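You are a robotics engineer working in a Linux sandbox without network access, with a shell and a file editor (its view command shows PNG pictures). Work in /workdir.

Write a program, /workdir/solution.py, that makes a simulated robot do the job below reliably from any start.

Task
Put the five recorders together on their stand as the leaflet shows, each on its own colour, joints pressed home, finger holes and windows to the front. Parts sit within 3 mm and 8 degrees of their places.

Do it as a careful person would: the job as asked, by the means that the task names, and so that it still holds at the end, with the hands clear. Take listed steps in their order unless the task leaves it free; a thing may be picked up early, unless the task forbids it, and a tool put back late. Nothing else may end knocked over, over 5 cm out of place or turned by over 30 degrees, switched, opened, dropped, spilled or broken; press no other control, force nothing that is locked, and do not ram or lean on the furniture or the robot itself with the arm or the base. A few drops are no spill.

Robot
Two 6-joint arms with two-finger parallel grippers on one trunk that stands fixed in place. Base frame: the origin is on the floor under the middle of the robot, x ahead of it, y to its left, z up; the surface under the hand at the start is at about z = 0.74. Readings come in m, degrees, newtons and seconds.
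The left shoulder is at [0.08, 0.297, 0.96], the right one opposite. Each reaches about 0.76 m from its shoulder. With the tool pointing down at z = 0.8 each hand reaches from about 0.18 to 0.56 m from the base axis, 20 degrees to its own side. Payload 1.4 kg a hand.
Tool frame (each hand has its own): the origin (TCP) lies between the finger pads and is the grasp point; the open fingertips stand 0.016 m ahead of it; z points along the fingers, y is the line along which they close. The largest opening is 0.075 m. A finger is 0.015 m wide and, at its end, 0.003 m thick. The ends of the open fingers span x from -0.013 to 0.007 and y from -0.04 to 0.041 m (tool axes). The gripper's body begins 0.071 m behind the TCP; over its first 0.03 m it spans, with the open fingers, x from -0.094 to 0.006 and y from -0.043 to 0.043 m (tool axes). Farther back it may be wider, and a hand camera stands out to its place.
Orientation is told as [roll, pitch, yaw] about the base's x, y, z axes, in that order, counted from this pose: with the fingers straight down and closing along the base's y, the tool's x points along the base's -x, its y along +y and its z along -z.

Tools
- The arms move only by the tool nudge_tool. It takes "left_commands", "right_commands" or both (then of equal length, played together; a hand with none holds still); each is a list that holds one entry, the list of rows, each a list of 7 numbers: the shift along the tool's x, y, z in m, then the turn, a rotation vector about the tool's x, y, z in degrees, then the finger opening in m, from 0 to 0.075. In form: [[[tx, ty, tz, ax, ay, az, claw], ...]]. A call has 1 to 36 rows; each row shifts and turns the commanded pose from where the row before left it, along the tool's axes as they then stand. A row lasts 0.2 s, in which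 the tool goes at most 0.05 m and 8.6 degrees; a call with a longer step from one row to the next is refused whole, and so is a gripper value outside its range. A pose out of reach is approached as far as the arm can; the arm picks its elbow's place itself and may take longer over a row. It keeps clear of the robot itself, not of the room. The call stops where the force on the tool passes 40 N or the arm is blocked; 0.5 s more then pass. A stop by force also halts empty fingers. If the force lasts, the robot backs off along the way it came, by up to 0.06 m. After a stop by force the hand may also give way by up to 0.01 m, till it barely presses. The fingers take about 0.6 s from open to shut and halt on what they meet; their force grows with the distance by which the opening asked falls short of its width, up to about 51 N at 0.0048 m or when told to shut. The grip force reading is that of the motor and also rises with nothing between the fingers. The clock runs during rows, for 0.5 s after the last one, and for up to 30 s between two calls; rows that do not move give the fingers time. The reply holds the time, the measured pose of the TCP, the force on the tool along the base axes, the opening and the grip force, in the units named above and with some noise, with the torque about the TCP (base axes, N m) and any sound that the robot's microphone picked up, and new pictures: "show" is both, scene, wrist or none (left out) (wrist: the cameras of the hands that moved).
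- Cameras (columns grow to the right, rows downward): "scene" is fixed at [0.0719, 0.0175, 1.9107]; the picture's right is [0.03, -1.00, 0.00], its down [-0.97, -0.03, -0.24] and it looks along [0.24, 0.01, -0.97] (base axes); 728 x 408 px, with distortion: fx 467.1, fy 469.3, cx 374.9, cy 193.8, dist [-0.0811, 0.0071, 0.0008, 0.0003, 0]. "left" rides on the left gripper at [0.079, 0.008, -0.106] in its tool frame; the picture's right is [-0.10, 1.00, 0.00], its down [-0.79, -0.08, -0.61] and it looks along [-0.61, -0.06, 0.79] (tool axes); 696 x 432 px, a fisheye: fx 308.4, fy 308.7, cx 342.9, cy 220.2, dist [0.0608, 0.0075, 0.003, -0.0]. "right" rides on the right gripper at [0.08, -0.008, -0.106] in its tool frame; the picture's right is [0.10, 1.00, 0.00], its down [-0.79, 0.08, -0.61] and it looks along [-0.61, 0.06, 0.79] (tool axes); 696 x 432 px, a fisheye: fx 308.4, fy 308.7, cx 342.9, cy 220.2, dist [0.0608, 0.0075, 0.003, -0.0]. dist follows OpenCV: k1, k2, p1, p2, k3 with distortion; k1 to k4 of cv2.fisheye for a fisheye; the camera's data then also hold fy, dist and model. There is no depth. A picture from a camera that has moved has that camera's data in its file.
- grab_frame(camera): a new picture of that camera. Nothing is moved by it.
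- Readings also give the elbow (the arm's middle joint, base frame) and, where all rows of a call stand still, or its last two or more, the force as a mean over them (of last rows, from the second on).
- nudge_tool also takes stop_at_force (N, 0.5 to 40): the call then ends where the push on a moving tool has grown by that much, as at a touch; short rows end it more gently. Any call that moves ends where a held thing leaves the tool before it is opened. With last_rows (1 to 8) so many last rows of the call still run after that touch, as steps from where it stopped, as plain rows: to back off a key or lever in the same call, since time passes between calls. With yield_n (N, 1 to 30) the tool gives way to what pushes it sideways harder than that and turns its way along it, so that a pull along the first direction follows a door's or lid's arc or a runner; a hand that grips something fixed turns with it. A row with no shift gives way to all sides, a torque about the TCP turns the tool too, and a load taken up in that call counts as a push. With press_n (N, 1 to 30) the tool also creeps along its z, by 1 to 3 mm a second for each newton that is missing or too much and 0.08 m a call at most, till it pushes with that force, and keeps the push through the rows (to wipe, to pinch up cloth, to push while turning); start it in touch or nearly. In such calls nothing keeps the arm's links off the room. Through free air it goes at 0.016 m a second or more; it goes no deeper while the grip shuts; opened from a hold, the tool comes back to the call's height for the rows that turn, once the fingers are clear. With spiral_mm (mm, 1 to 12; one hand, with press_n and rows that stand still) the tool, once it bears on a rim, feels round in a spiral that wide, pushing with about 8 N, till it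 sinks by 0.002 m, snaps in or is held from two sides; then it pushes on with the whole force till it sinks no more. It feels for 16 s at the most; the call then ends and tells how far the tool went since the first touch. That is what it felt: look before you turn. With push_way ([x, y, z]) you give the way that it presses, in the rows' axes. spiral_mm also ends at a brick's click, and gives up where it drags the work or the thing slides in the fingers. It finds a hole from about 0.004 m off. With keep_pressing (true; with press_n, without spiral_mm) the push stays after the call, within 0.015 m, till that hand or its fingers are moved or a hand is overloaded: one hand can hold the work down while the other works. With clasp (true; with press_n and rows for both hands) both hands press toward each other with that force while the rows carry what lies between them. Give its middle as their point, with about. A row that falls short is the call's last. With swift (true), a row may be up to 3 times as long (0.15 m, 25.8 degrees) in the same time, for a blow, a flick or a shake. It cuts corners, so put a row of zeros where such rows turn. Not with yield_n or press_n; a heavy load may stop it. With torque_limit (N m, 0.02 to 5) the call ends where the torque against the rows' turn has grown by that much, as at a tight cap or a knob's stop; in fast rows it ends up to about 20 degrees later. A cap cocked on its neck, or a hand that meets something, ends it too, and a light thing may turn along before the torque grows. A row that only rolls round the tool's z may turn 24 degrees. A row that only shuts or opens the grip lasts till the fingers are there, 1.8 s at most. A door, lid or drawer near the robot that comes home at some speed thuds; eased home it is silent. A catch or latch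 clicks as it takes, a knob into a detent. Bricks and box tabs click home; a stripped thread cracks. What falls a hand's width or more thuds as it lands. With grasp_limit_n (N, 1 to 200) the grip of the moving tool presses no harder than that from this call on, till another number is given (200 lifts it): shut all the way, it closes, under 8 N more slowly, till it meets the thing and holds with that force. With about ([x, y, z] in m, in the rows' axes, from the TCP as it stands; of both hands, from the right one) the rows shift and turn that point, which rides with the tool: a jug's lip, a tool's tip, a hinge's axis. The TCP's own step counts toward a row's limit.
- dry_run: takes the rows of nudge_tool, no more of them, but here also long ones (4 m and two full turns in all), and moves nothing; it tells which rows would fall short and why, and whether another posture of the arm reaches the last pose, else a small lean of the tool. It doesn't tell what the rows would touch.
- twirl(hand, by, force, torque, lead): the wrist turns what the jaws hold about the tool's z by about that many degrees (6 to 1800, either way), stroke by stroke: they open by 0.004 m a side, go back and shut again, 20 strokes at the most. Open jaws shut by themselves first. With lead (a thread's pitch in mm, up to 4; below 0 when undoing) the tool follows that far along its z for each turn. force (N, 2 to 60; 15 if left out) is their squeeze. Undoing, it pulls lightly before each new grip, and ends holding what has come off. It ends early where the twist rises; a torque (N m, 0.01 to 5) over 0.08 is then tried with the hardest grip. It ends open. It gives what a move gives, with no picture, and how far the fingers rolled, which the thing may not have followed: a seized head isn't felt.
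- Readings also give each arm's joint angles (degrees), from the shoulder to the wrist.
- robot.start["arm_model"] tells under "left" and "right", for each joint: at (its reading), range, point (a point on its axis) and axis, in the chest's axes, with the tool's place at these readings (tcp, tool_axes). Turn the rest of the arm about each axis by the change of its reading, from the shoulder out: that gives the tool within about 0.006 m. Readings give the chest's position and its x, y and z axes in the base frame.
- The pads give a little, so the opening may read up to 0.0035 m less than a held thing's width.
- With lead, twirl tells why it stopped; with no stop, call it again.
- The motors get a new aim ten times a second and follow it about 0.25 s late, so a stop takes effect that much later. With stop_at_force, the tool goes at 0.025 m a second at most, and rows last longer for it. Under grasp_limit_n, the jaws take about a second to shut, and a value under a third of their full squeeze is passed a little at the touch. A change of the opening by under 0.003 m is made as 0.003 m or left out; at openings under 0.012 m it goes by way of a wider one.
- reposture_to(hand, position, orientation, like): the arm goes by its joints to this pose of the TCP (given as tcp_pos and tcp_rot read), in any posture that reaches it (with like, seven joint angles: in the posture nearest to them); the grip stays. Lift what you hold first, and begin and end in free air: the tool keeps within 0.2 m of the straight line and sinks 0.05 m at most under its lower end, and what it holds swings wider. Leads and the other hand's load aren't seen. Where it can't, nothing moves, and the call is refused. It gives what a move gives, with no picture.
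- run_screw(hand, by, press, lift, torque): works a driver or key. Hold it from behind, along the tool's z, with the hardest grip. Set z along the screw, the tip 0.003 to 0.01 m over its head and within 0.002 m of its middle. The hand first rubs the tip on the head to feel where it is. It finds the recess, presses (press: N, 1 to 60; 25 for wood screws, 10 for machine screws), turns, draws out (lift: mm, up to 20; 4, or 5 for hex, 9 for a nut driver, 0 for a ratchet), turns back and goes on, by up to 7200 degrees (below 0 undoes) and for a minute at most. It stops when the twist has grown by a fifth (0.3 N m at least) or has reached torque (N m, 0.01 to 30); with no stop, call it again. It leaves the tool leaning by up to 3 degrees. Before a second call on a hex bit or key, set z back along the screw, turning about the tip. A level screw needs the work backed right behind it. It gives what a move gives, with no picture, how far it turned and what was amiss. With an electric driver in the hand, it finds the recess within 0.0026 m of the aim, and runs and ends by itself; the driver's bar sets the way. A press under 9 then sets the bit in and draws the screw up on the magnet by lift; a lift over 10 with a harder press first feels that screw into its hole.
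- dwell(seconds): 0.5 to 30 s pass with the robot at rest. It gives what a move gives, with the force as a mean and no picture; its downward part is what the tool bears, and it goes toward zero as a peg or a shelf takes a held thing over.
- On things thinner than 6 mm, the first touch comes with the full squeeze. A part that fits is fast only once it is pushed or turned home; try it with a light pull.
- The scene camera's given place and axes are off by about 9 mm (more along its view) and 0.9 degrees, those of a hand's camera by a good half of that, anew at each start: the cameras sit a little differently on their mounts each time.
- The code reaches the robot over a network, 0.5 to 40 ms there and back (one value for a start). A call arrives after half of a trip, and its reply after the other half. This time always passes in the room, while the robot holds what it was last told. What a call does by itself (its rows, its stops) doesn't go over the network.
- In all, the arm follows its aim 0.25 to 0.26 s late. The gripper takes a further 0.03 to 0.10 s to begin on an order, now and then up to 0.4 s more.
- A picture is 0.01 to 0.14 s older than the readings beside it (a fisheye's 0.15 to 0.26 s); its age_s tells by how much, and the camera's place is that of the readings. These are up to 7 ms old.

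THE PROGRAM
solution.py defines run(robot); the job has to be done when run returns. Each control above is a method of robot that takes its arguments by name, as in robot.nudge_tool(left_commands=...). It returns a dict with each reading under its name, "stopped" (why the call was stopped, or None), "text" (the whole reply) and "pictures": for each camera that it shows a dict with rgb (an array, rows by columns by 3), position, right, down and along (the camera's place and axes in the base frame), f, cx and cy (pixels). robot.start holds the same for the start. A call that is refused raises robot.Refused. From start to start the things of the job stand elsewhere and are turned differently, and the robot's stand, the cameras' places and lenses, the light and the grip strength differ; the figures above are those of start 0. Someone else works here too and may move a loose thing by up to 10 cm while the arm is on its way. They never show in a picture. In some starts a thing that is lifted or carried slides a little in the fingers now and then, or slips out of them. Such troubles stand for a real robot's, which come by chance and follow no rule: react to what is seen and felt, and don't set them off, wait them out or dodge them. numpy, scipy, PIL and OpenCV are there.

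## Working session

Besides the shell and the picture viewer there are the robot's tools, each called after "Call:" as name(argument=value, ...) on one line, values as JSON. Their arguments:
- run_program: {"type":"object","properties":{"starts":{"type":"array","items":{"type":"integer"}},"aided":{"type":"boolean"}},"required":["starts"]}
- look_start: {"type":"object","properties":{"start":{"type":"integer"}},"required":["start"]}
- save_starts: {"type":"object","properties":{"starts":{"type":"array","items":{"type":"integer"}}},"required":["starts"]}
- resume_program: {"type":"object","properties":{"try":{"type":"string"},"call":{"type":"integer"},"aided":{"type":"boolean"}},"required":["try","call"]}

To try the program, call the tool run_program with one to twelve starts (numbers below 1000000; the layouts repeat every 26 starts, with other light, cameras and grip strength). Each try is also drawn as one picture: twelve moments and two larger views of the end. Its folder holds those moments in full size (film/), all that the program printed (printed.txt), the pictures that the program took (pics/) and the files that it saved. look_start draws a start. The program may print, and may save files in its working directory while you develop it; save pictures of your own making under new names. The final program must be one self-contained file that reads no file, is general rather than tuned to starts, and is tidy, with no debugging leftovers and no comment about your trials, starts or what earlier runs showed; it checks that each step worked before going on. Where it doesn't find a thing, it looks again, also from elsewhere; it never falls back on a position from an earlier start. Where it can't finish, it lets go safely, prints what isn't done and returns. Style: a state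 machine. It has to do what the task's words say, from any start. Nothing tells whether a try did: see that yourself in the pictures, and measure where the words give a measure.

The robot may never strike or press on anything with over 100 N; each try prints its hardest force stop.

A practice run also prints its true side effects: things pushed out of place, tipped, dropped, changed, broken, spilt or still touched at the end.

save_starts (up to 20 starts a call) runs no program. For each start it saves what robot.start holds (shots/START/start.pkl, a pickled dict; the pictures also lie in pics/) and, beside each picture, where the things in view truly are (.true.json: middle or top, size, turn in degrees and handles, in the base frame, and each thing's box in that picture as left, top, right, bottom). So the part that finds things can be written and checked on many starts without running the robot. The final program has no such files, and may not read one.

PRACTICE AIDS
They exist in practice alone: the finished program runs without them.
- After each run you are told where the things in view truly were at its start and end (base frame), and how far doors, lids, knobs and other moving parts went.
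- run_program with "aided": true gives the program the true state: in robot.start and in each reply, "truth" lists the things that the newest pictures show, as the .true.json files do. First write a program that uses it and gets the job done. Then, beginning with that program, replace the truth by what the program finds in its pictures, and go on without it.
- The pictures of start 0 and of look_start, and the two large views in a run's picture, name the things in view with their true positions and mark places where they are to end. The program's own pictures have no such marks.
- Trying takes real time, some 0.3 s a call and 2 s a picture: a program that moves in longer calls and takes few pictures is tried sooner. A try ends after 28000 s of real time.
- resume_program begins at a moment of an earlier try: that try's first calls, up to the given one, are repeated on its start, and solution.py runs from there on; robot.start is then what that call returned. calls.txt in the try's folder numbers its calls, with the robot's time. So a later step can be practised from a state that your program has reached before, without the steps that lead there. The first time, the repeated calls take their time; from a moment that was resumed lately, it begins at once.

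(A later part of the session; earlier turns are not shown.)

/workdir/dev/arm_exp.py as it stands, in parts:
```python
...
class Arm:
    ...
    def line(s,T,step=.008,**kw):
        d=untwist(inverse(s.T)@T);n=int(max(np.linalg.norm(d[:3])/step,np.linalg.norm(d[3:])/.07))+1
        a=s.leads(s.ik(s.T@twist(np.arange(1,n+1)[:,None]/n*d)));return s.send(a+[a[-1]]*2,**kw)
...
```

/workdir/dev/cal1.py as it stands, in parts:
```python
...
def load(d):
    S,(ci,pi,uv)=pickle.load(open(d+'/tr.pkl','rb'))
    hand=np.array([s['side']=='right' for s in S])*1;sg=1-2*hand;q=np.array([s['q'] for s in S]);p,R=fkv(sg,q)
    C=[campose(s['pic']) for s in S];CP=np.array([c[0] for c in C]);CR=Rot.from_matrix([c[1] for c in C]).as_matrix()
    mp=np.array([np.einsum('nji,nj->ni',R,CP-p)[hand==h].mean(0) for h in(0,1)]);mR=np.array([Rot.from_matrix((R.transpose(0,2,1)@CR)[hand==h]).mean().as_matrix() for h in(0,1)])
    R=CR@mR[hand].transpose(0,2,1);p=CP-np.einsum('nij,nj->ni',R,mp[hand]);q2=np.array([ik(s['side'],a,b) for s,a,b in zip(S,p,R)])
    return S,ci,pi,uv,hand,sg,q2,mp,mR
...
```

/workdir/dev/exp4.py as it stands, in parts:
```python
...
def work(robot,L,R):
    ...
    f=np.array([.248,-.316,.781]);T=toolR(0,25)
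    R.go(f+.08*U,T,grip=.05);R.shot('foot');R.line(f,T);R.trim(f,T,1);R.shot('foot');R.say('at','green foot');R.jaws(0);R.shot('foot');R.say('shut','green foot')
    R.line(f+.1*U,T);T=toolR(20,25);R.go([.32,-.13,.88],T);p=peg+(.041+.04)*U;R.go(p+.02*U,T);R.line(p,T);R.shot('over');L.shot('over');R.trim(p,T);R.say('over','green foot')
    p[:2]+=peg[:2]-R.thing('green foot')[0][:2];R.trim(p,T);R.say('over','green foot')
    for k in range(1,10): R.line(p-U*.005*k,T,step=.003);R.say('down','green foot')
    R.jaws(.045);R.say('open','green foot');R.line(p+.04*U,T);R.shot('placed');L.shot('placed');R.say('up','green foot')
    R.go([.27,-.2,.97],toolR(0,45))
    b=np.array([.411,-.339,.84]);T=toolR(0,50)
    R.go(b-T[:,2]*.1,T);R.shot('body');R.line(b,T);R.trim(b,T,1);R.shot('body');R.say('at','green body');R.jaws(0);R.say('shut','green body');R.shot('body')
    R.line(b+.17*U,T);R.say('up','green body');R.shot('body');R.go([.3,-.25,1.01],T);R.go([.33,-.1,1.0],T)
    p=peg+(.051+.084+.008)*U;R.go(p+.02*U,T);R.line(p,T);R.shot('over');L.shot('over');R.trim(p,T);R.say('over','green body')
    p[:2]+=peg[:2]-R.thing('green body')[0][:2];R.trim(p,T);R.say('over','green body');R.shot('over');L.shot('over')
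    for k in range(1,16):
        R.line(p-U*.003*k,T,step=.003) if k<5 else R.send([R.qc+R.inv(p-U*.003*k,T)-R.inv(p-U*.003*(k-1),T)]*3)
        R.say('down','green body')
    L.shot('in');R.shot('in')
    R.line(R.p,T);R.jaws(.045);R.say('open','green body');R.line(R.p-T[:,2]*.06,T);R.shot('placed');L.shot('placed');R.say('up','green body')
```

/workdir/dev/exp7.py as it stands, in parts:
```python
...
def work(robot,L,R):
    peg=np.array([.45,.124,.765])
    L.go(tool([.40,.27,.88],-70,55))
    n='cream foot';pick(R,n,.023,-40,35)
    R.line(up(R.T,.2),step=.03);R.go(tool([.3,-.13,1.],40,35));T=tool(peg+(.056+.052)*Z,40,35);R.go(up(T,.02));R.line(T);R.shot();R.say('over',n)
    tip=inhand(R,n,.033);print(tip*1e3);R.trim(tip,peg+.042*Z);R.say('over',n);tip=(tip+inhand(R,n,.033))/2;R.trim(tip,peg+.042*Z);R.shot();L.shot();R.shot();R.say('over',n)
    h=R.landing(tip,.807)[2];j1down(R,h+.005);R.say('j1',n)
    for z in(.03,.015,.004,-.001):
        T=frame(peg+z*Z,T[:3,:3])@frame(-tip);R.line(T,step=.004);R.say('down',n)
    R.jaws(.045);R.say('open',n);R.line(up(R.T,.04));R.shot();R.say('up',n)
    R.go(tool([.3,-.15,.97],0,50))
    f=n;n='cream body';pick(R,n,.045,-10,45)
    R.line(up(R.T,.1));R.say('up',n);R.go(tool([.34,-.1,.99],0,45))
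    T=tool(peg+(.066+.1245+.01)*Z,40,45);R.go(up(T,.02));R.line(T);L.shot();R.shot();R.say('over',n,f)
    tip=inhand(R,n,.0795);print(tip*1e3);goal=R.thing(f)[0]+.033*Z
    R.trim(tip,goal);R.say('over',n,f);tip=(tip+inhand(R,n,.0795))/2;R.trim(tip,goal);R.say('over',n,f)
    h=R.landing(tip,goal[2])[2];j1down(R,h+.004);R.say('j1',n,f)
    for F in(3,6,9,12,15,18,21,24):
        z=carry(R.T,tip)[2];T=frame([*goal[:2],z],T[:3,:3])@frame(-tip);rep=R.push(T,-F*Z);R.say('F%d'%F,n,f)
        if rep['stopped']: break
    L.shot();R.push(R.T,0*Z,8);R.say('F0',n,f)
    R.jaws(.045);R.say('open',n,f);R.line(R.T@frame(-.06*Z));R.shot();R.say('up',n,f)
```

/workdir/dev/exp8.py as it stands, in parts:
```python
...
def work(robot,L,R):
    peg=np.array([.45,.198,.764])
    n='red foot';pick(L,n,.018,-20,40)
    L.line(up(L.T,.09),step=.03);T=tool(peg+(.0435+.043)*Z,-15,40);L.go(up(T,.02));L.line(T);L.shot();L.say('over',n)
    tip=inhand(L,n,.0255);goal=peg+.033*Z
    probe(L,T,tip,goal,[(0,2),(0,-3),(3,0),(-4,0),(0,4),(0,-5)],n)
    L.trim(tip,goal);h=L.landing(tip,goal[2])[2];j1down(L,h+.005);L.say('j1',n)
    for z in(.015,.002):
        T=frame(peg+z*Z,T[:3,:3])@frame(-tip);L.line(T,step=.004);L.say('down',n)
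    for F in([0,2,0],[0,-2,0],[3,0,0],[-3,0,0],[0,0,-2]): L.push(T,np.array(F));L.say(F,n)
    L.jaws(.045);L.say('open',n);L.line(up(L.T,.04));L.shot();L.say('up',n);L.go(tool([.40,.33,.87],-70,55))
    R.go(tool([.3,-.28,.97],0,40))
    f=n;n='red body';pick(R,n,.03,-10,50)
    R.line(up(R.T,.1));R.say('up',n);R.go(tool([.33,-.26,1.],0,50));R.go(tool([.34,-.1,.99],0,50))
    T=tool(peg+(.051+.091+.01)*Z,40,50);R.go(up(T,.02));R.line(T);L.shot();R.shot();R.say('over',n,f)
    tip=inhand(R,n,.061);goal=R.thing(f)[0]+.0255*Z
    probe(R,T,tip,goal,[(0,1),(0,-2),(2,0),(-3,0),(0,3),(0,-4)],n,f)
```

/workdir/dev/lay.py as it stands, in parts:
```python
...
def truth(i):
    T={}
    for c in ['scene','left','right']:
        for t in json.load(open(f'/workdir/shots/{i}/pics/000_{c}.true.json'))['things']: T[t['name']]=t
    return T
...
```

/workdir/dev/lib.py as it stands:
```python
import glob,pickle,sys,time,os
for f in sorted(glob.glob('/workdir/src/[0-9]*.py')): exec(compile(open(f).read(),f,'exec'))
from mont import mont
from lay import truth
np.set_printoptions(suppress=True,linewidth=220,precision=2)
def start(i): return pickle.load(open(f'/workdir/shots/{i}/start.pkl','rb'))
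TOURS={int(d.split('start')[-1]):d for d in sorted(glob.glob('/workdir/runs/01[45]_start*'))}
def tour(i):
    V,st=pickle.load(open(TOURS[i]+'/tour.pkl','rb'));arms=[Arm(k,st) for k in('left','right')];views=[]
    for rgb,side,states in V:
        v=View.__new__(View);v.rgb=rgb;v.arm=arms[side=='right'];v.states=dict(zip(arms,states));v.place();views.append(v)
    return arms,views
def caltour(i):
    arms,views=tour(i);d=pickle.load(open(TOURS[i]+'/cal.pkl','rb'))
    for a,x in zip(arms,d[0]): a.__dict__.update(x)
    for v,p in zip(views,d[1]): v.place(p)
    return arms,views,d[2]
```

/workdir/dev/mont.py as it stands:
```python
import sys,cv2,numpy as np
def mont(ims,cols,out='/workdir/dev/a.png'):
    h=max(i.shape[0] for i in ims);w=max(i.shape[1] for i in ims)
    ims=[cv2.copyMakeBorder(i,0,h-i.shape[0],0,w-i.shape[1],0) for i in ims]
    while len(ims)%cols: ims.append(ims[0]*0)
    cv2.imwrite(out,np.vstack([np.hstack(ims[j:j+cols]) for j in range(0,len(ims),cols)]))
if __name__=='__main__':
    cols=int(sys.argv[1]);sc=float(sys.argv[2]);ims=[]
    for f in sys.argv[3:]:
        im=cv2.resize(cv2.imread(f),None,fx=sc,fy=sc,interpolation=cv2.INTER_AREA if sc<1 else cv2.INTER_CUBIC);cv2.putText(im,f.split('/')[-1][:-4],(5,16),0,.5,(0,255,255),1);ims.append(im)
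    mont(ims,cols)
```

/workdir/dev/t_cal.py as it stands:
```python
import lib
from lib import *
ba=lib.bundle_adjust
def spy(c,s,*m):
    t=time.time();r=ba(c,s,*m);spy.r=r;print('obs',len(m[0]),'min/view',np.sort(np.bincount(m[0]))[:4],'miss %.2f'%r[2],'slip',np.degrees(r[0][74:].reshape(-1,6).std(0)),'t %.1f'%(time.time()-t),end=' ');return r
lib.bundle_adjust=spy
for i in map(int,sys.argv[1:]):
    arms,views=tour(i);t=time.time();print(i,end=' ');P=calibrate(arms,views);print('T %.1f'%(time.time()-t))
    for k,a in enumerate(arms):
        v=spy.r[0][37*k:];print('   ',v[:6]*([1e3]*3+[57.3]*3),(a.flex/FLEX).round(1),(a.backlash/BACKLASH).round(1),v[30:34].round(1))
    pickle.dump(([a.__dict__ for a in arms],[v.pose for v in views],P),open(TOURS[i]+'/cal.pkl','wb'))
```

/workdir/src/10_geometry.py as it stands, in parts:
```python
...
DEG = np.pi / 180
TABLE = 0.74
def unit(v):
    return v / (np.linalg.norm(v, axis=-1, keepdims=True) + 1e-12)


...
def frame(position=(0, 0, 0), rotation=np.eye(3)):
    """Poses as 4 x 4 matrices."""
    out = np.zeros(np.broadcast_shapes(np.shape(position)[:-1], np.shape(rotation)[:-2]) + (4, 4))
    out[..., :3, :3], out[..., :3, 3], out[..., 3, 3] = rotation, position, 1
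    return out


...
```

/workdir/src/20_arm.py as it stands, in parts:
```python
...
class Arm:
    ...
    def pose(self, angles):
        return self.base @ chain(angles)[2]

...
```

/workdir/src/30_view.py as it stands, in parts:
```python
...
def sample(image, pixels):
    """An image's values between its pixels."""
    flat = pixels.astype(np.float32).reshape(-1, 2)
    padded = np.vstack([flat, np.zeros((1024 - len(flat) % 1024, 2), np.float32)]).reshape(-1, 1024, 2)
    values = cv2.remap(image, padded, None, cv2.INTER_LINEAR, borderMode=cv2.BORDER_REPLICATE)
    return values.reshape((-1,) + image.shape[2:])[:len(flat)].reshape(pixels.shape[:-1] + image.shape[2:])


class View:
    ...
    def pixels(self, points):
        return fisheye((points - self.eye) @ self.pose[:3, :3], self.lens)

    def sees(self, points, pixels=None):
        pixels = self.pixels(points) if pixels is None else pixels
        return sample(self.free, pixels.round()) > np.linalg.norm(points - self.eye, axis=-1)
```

View /workdir/dev/a.png

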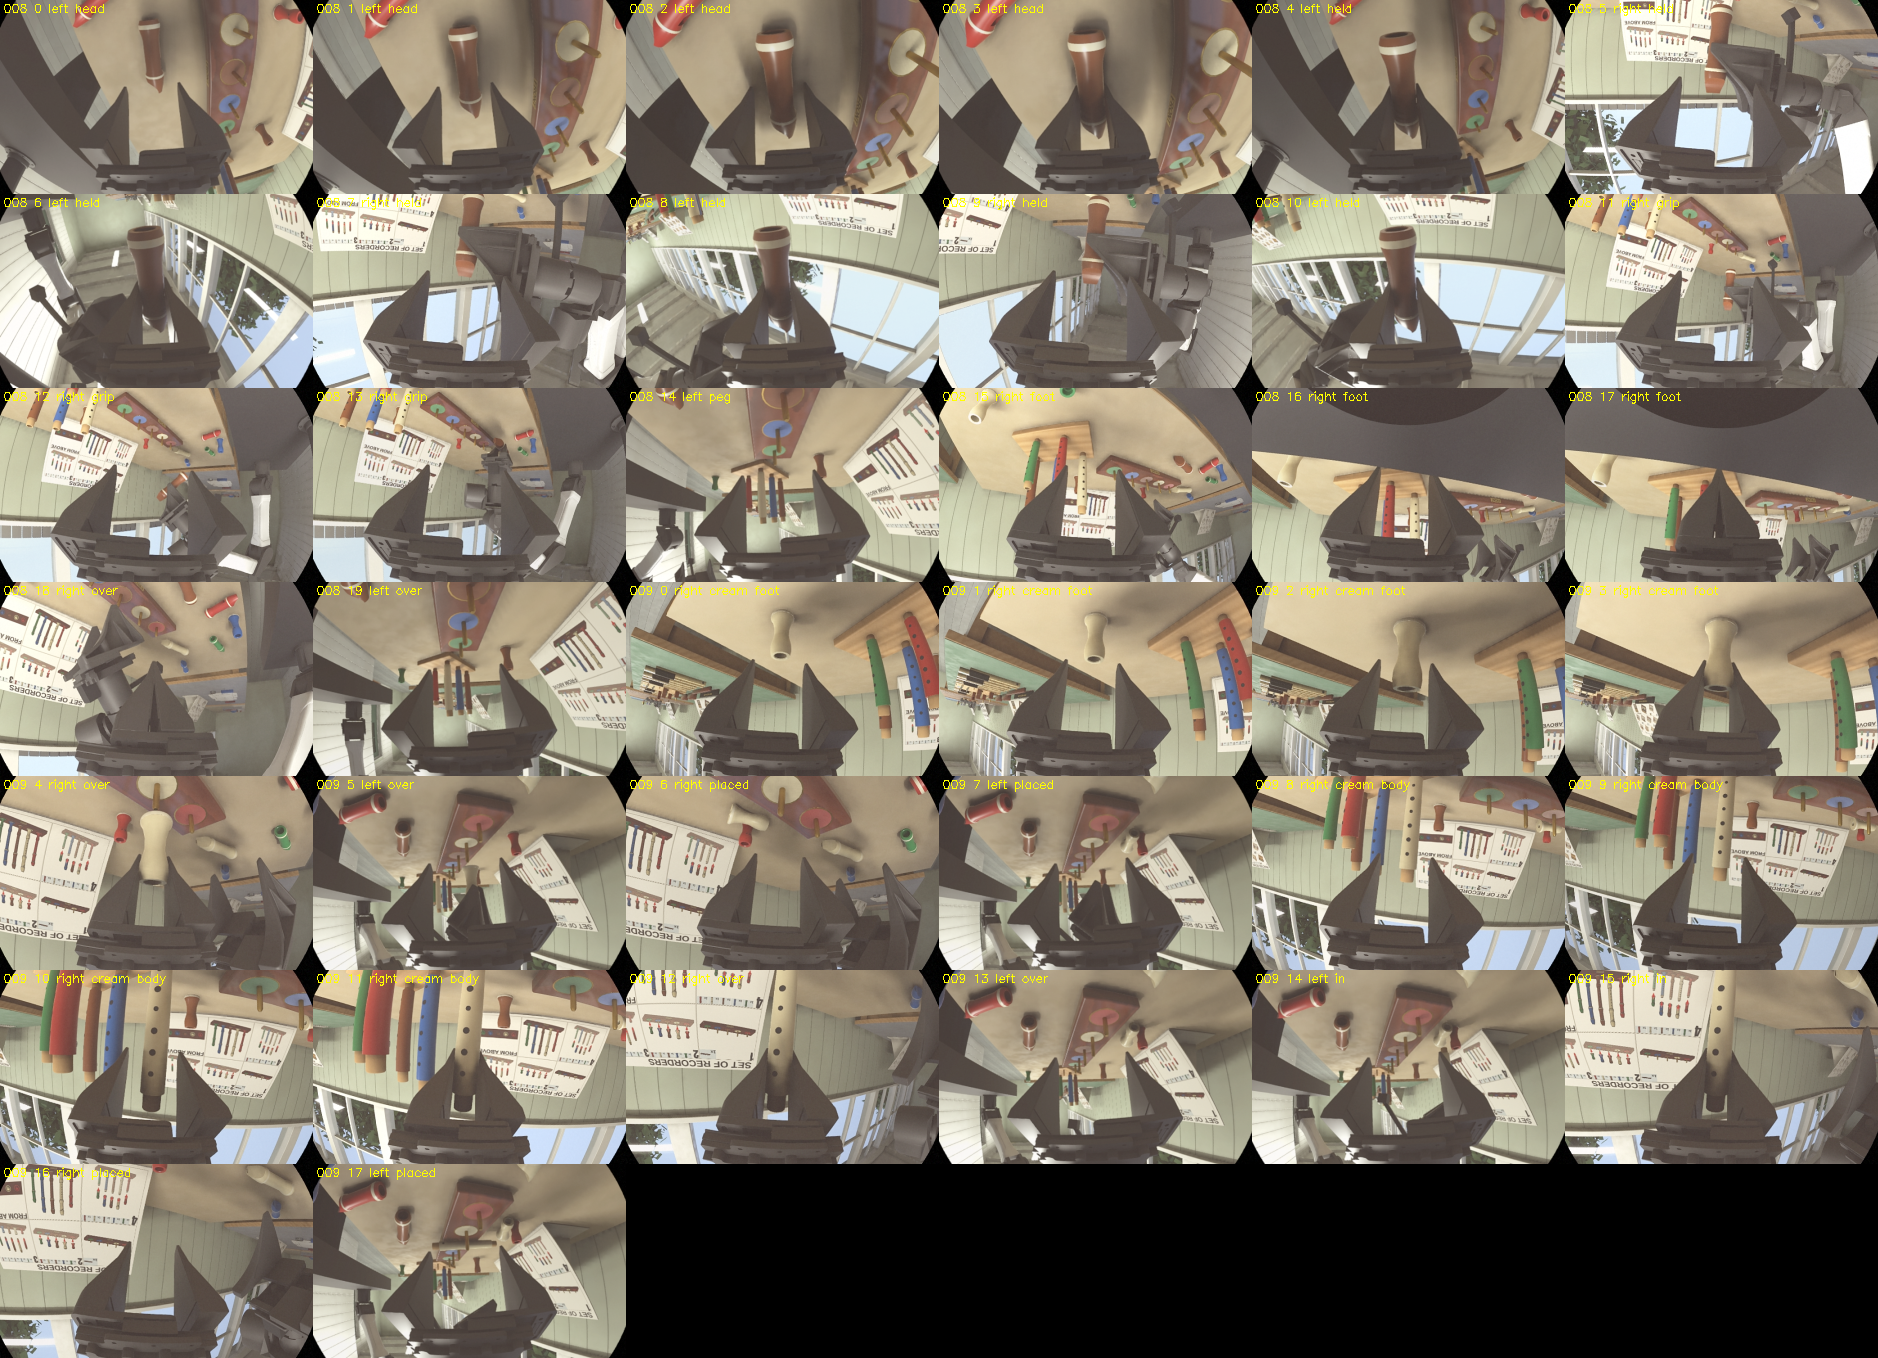

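```bash
cd /workdir/dev; cat > old.py <<'E'
from lib import *
K0=np.array([308.6,308.6,341.6,219.95,.0605,.0075,.003])
class V0(View):
    def __init__(s,rgb,pose,tag='',truth=None):
        s.rgb=rgb;s.pose=pose;s.eye=pose[:3,3];s.lens=K0;s.free=np.full(rgb.shape[:2],9,np.float32);s.tag=tag;s.truth=truth
def shots(r):
    d=pickle.load(open(f'/workdir/runs/{r}_start0/log.pkl','rb'))
    if isinstance(d,tuple): return [V0(s['rgb'],s['cam'],f'{r}.{i}',s['truth']) for i,s in enumerate(d[0])]
    S=[l for l in d if l['kind']=='shot']
    if r=='006': C=pickle.load(open('/workdir/runs/006_start0/cal.pkl','rb'))['cams']
    else: C=[frame(s['P'],s['R']) for s in S]
    return [V0(s['pic']['rgb'],c,f'{r}.{i}',s['truth']) for i,(s,c) in enumerate(zip(S,C))]
def rectify(v,c,axis,L,W=.044,res=.0002,gamma=.7):
    side=unit(np.cross(axis,c-v.eye));s=(np.arange(int(L/res))+.5)*res-L/2;t=(np.arange(int(W/res))+.5)*res-W/2
    uv=v.pixels(c-s[:,None,None]*axis-t[None,:,None]*side).astype(np.float32)
    im=cv2.remap(v.rgb,uv,None,cv2.INTER_CUBIC);im=(255*(im/255.)**gamma).astype(np.uint8)[...,::-1].copy();o=im.copy();h,w=im.shape[:2]
    for k in range(-20,21):
        col=(0,255,255) if k==0 else (255,255,255);y=int(round(h/2+k*.01/res));x=int(round(w/2+k*.01/res));cv2.line(o,(0,y),(w,y),col);cv2.line(o,(x,0),(x,h),col)
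    im=cv2.addWeighted(o,.35,im,.65,0);cv2.putText(im,'%s %d %.2f'%(getattr(v,'tag',''),np.degrees(np.arcsin(unit(v.eye-c)@axis)),np.linalg.norm(v.eye-c)),(2,12),0,.45,(0,255,255));return im
def axis_of(t):
    if t['tilt']<20: return Z
    a=t['yaw']*DEG;return np.array([np.cos(a),np.sin(a),0])
E
cat > p2.py <<'E'
from old import *
T=truth(0);V=shots('006')+shots('008')[:2];ims=[]
for n in('brown','red'):
    t=T[n+' recorder head'];c=np.array(t['centre']);a=axis_of(t)
    ok=[v for v in V if 25<v.pixels(c)[1]<170 and 80<v.pixels(c)[0]<620 and abs(unit(v.eye-c)@a)<.45]
    ok.sort(key=lambda v:np.linalg.norm(v.eye-c));ims+=[rectify(v,c,a,.15) for v in ok[:4]]
mont(ims,8)
E
python3 p2.py
```

```text
(no output)
```

View /workdir/dev/a.png

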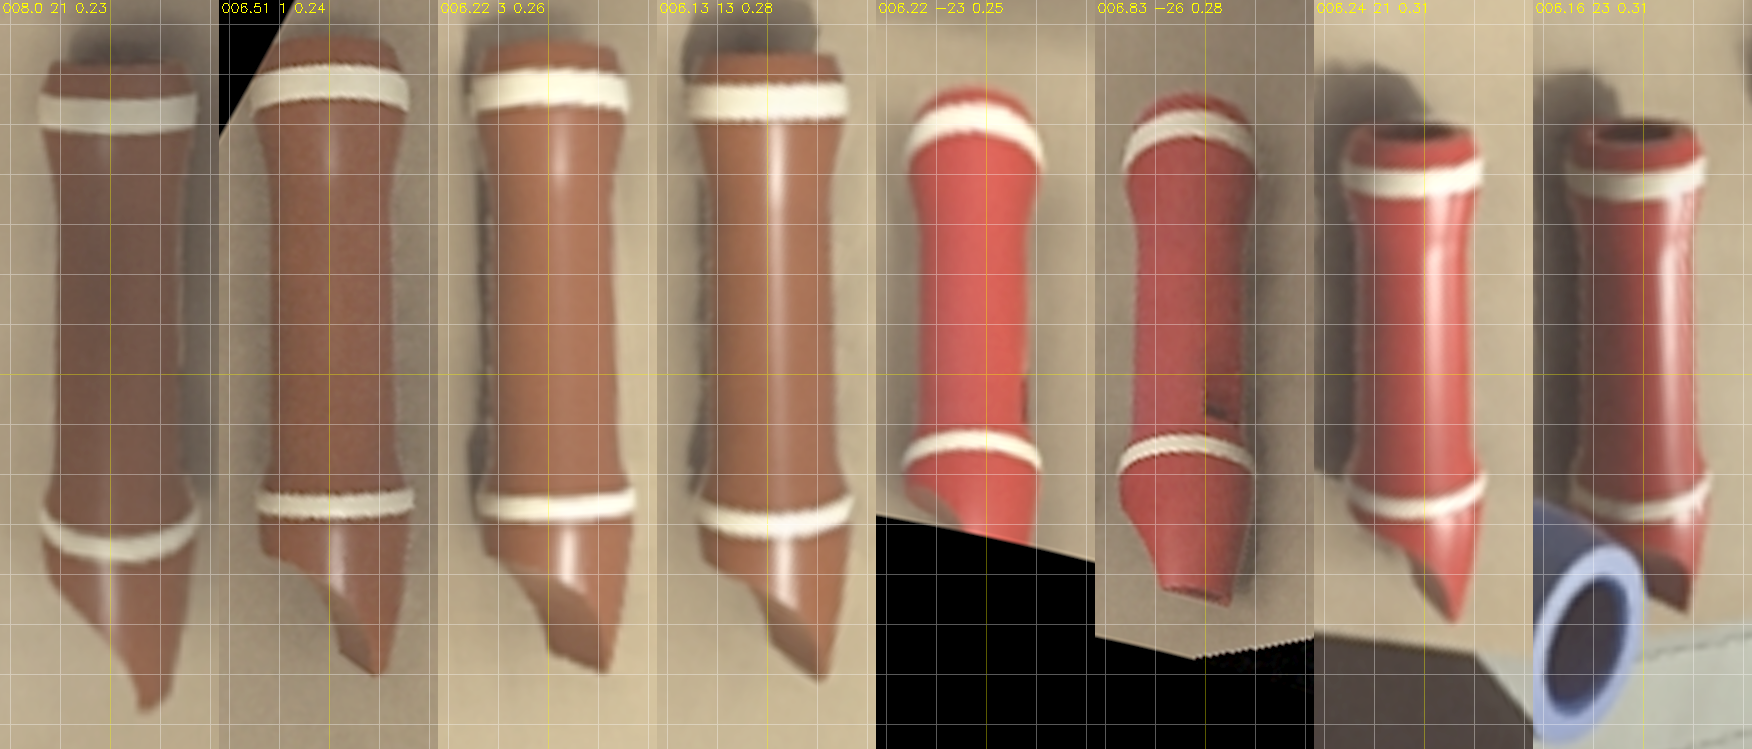

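```bash
cd /workdir/dev; cat > p3.py <<'E'
from old import *
def th(v,n): return [t for t in v.truth if t['name']==n.replace(' ',' recorder ')][0]
A=shots('012');B=shots('013');C=shots('009');ims=[]
for v,n in((B[0],'red foot'),(B[2],'red foot'),(B[3],'red foot'),(B[4],'red foot'),(A[0],'cream foot'),(C[2],'cream foot'),(A[10],'brown foot'),(A[7],'cream foot')):
    ims.append(rectify(v,np.array(th(v,n)['centre']),Z,.09))
T=truth(0);V=shots('006')
for n in('blue','brown'):
    c=np.array(T[n+' recorder foot']['centre'])
    ok=[v for v in V if 15<v.pixels(c)[1]<170 and 50<v.pixels(c)[0]<650 and abs(unit(v.eye-c)@Z)<.65]
    ok.sort(key=lambda v:np.linalg.norm(v.eye-c));ims+=[rectify(v,c,Z,.09) for v in ok[:4]]
mont(ims,8)
ims=[]
for v,n in((B[5],'red body'),(B[7],'red body'),(B[5],'cream body'),(A[8],'cream body'),(A[8],'blue body'),(A[0],'green body'),(A[11],'cream body'),(B[8],'red body')):
    ims.append(rectify(v,np.array(th(v,n)['centre']),Z,.18))
mont(ims,8,'b.png')
E
python3 p3.py
```

```text
(no output)
```

View /workdir/dev/a.png

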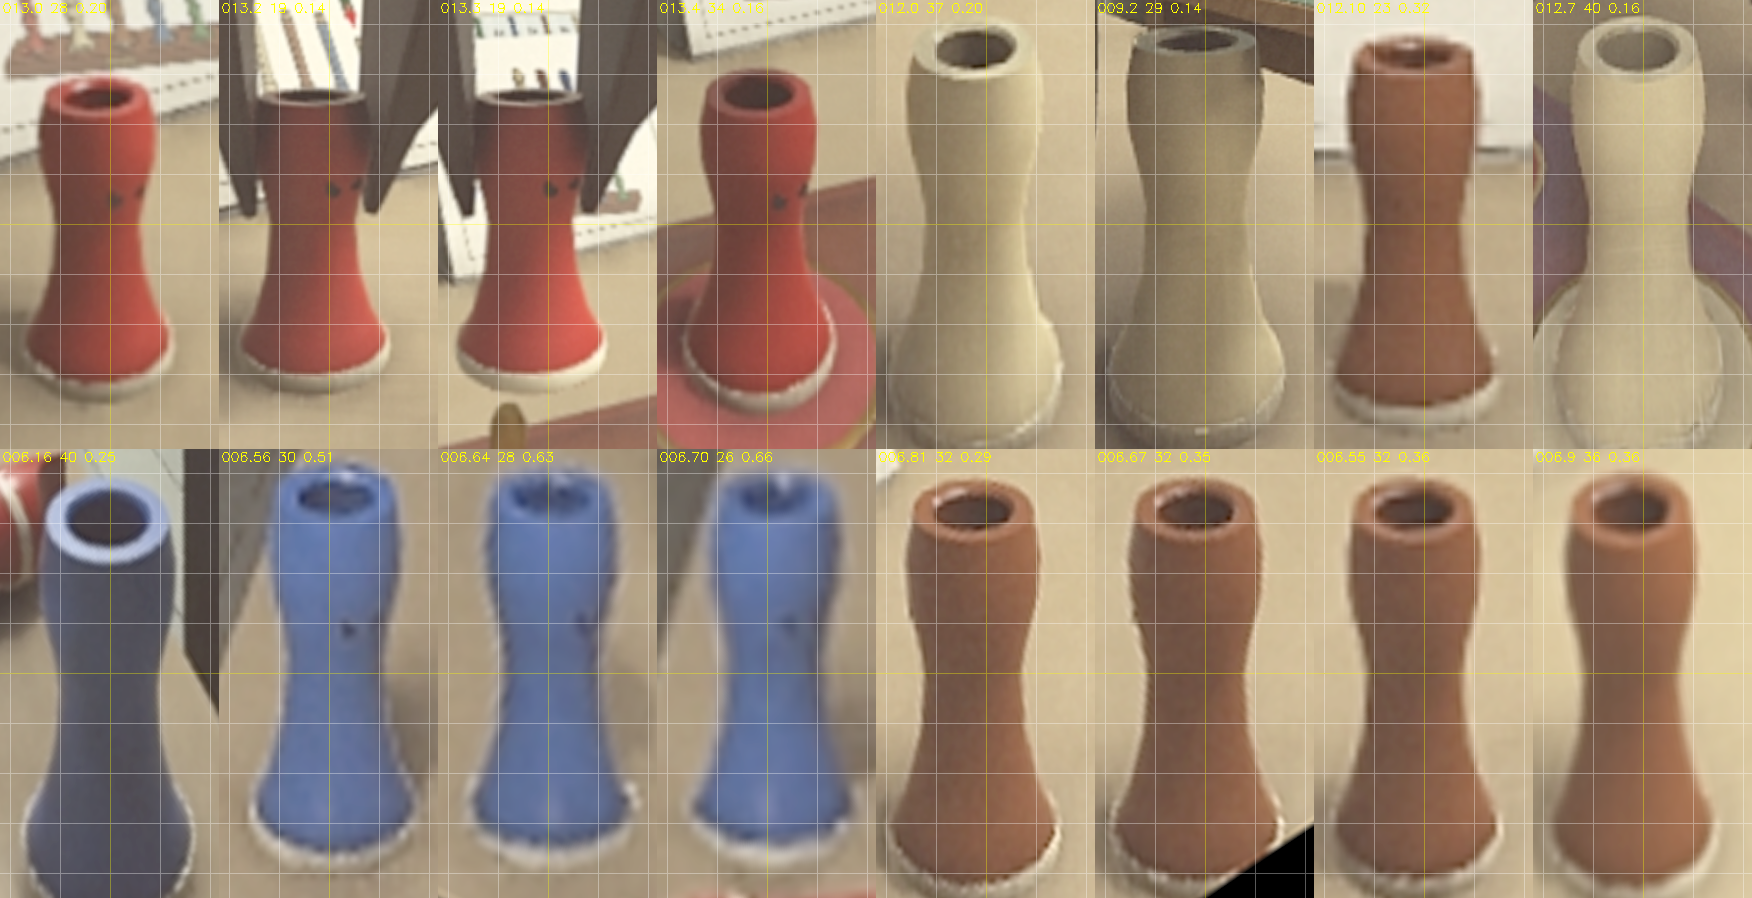

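View /workdir/dev/b.png

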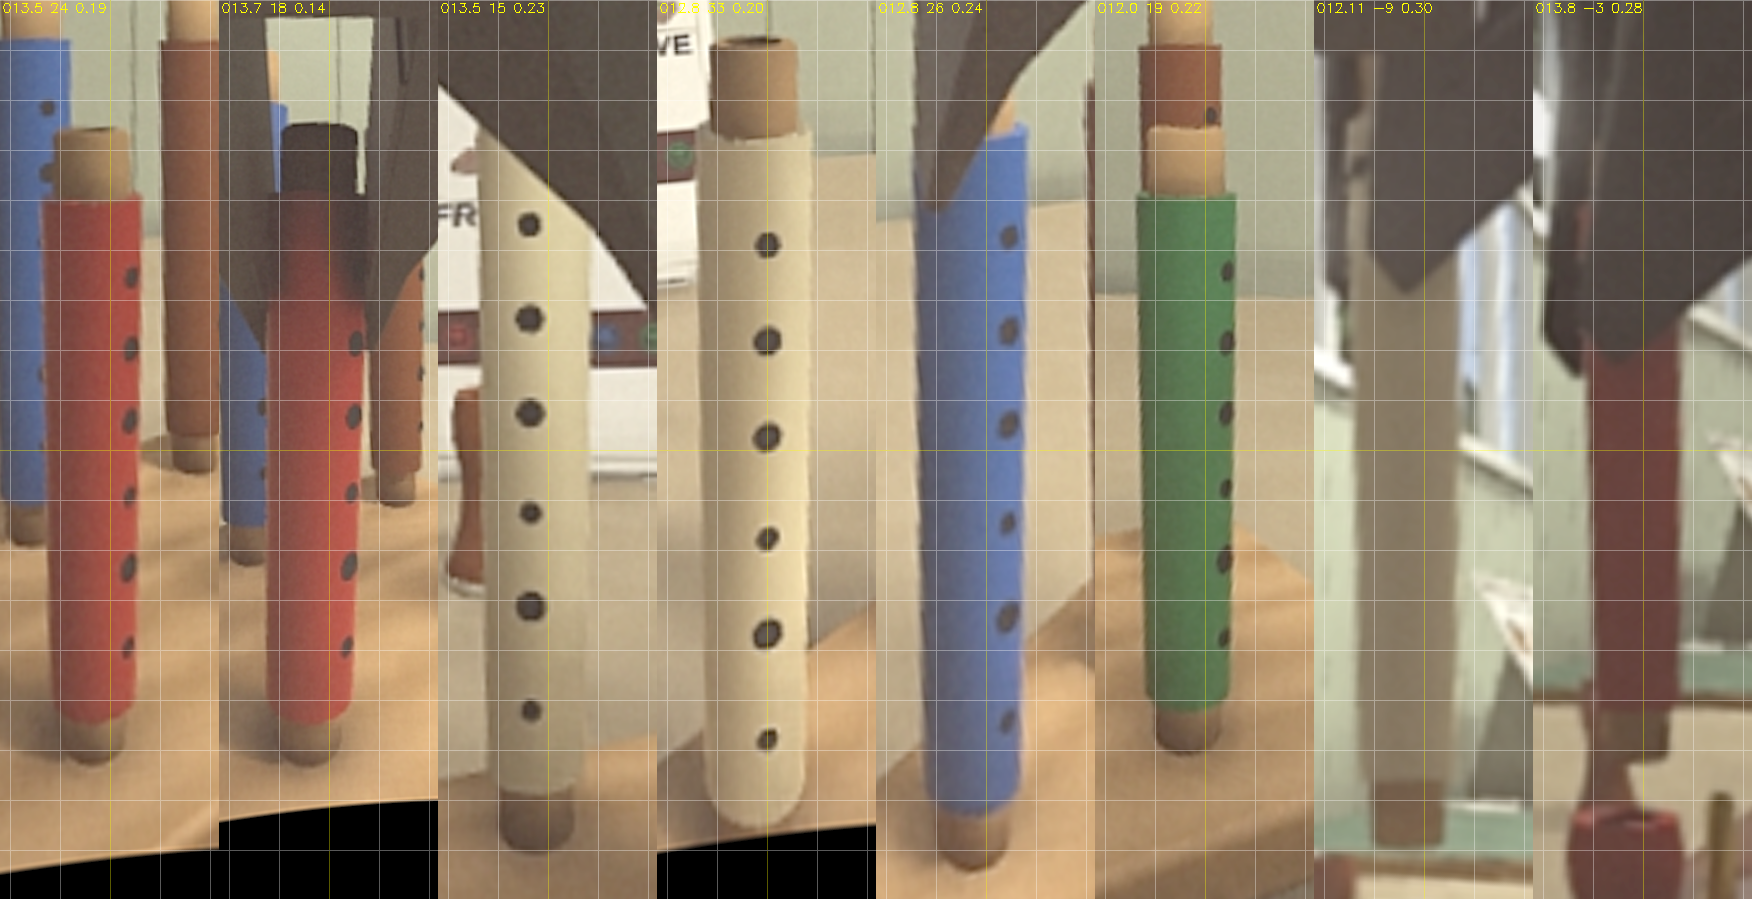

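```bash
cd /workdir/dev
(python3 t_cal.py 0 1 4 6 9 11 >a.txt & python3 t_cal.py 13 18 20 21 22 24 > b.txt; wait); cat > p4.py <<'E'
from lib import *
ims=[]
for i in TOURS:
    arms,views,P=caltour(i)
    m=(P[:,0]>.18)&(P[:,0]<.9)&(abs(P[:,1])<.62)&(abs(P[:,2]-TABLE)<.045);Q=P[m]
    rng=np.random.default_rng(0);A=np.c_[Q[:,:2]-[.45,0],np.ones(len(Q))];idx=rng.integers(len(Q),size=(3000,3))
    C=(np.linalg.pinv(A[idx])@Q[idx,2:])[...,0];R=Q[:,2]-C@A.T;sc=(abs(R)<.001).sum(1)-2*(R<-.003).sum(1);b=sc.argmax();inl=abs(R[b])<.0012
    c=np.linalg.lstsq(A[inl],Q[inl,2],rcond=None)[0];r=Q[:,2]-A@c
    print(i,len(P),m.sum(),inl.sum(),np.degrees(c[:2]),(c[2]-TABLE)*1e3//.1/10,r[inl].std()*1e3//.01/100)
    im=np.zeros((300,500,3),np.uint8)
    for q,k,rr in zip(Q,inl,r): cv2.circle(im,(int(250-q[1]*400),int(365-q[0]*400)),2,(0,255,0) if k else (0,0,255) if rr>0 else (255,128,0),-1)
    im[-1]=im[:,-1]=255;ims.append(im)
mont(ims,4)
E
python3 p4.py
```

```text
1 622 67 24 [91.76 31.37] -249.6 0.35
0 619 83 11 [100.38  22.32] -378.7 0.61
11 627 80 15 [112.42   0.85] -473.7 0.59
13 529 48 5 [-0.04  0.17] 5.6 0.07
18 622 79 30 [97.19 17.29] -224.7 0.4
20 603 77 32 [93.96 -4.3 ] -296.1 0.45
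21 535 72 5 [ 13.52 -37.08] -144.6 0.2
22 527 60 20 [ 92.81 -10.54] -322.5 0.41
24 620 78 3 [52.87 -7.27] -169.7 0.0
4 610 76 24 [95.87 -5.91] -294.7 0.47
6 546 70 6 [-4.19  0.06] -0.9 0.29
9 634 85 35 [94.48 12.31] -289.7 0.52
```

View /workdir/dev/a.png

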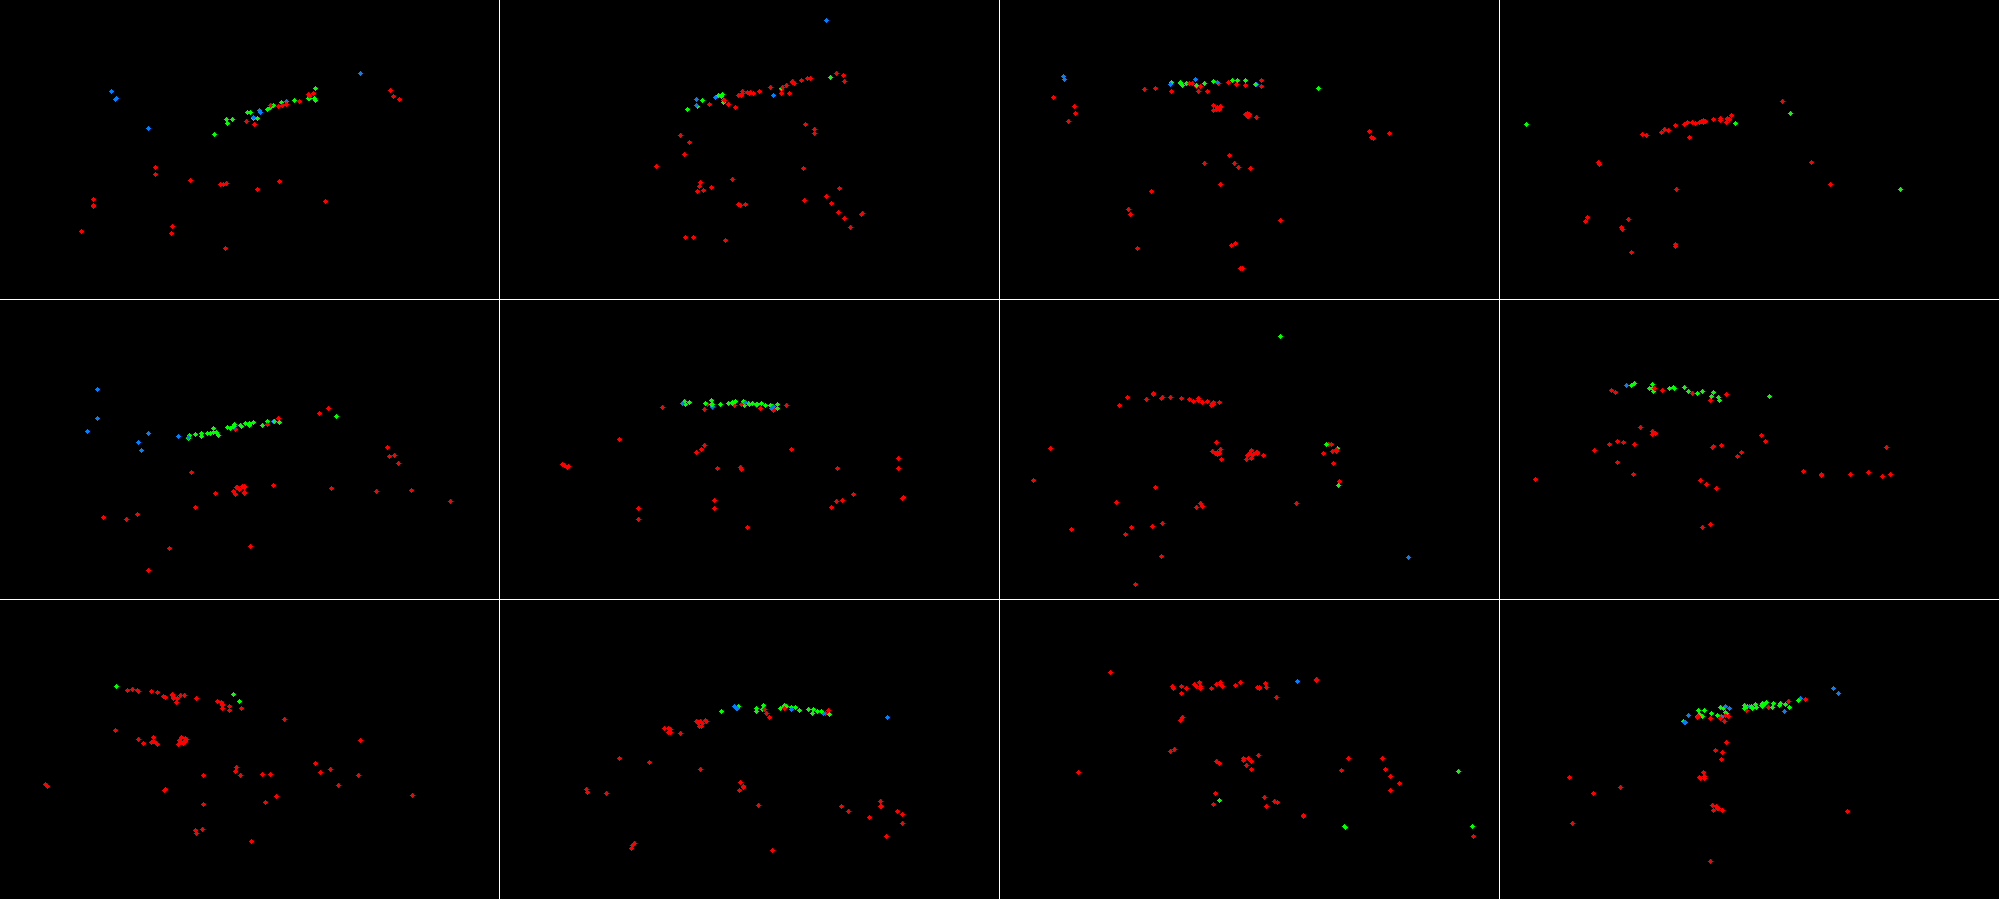

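```bash
cd /workdir/dev; cat > p5.py <<'E'
from lib import *
import warnings;warnings.simplefilter('ignore')
ims=[]
xs=np.arange(.85,.13,-.002);ys=np.arange(.64,-.64,-.002);G=np.stack(np.meshgrid(xs,ys,[0],indexing='ij'),-1)[:,:,0]
for i in map(int,sys.argv[1:]):
    arms,views,P=caltour(i);W=[]
    for v in views:
        g=G[20::8,30:-30:8]+TABLE*Z;uv=v.pixels(g);L=np.log(v.rgb.astype(np.float32)+6);s=sample(L,uv)[v.sees(g,uv)]
        w=np.median(s-s[:,1:2],0)+np.median(s[:,1]);W.append(w);v.L=L-w.astype(np.float32)
    W=np.array(W);print(i,*[('%s uv'%k,(W[k::2]-W[k::2,1:2]).mean(0)[::2].round(2),(W[k::2]-W[k::2,1:2]).std(0)[::2]*100,np.exp(W[k::2,1]).min().round(),np.exp(W[k::2,1]).max().round()) for k in(0,1)])
    for z in(.76,):
        g=G+z*Z;A=[]
        for v in views:
            uv=v.pixels(g);s=sample(v.L,uv);s[~v.sees(g,uv)]=np.nan;A.append(s)
        A=np.array(A);lum=np.nanmedian(A.mean(-1,keepdims=True),0);ch=np.nanmedian(A-A.mean(-1,keepdims=True),0);n=np.isfinite(A[...,0]).sum(0)
        ims.append(cv2.resize(np.nan_to_num(128*np.exp(lum+ch*3)).clip(0,255).astype(np.uint8)[...,::-1],None,fx=1,fy=1))
ims.append(cv2.applyColorMap((n*12).clip(0,255).astype(np.uint8),cv2.COLORMAP_JET))
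mont(ims,3)
E
python3 p5.py 0 1 4 6 9 11 13 18
```

```text
0 ('0 uv', array([ 0.12, -0.27], dtype=float32), array([0.74, 1.44], dtype=float32), np.float32(101.0), np.float32(182.0)) ('1 uv', array([ 0.14, -0.27], dtype=float32), array([0.53, 1.41], dtype=float32), np.float32(121.0), np.float32(179.0))
1 ('0 uv', array([ 0.15, -0.26], dtype=float32), array([0.61, 0.94], dtype=float32), np.float32(103.0), np.float32(147.0)) ('1 uv', array([ 0.13, -0.23], dtype=float32), array([0.58, 1.37], dtype=float32), np.float32(94.0), np.float32(143.0))
4 ('0 uv', array([ 0.16, -0.21], dtype=float32), array([0.62, 1.24], dtype=float32), np.float32(94.0), np.float32(125.0)) ('1 uv', array([ 0.16, -0.23], dtype=float32), array([0.44, 1.41], dtype=float32), np.float32(87.0), np.float32(129.0))
6 ('0 uv', array([ 0.19, -0.23], dtype=float32), array([0.53, 1.04], dtype=float32), np.float32(86.0), np.float32(154.0)) ('1 uv', array([ 0.14, -0.19], dtype=float32), array([0.48, 1.66], dtype=float32), np.float32(98.0), np.float32(146.0))
9 ('0 uv', array([ 0.07, -0.18], dtype=float32), array([0.48, 0.93], dtype=float32), np.float32(93.0), np.float32(140.0)) ('1 uv', array([ 0.17, -0.23], dtype=float32), array([0.47, 1.82], dtype=float32), np.float32(100.0), np.float32(133.0))
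11 ('0 uv', array([ 0.14, -0.2 ], dtype=float32), array([0.46, 0.99], dtype=float32), np.float32(88.0), np.float32(123.0)) ('1 uv', array([ 0.1 , -0.18], dtype=float32), array([0.43, 1.18], dtype=float32), np.float32(86.0), np.float32(112.0))
13 ('0 uv', array([ 0.13, -0.19], dtype=float32), array([0.99, 2.65], dtype=float32), np.float32(111.0), np.float32(152.0)) ('1 uv', array([ 0.09, -0.18], dtype=float32), array([0.74, 1.69], dtype=float32), np.float32(101.0), np.float32(150.0))
18 ('0 uv', array([ 0.11, -0.18], dtype=float32), array([0.64, 1.49], dtype=float32), np.float32(100.0), np.float32(167.0)) ('1 uv', array([ 0.09, -0.17], dtype=float32), array([0.59, 1.85], dtype=float32), np.float32(92.0), np.float32(143.0))
```

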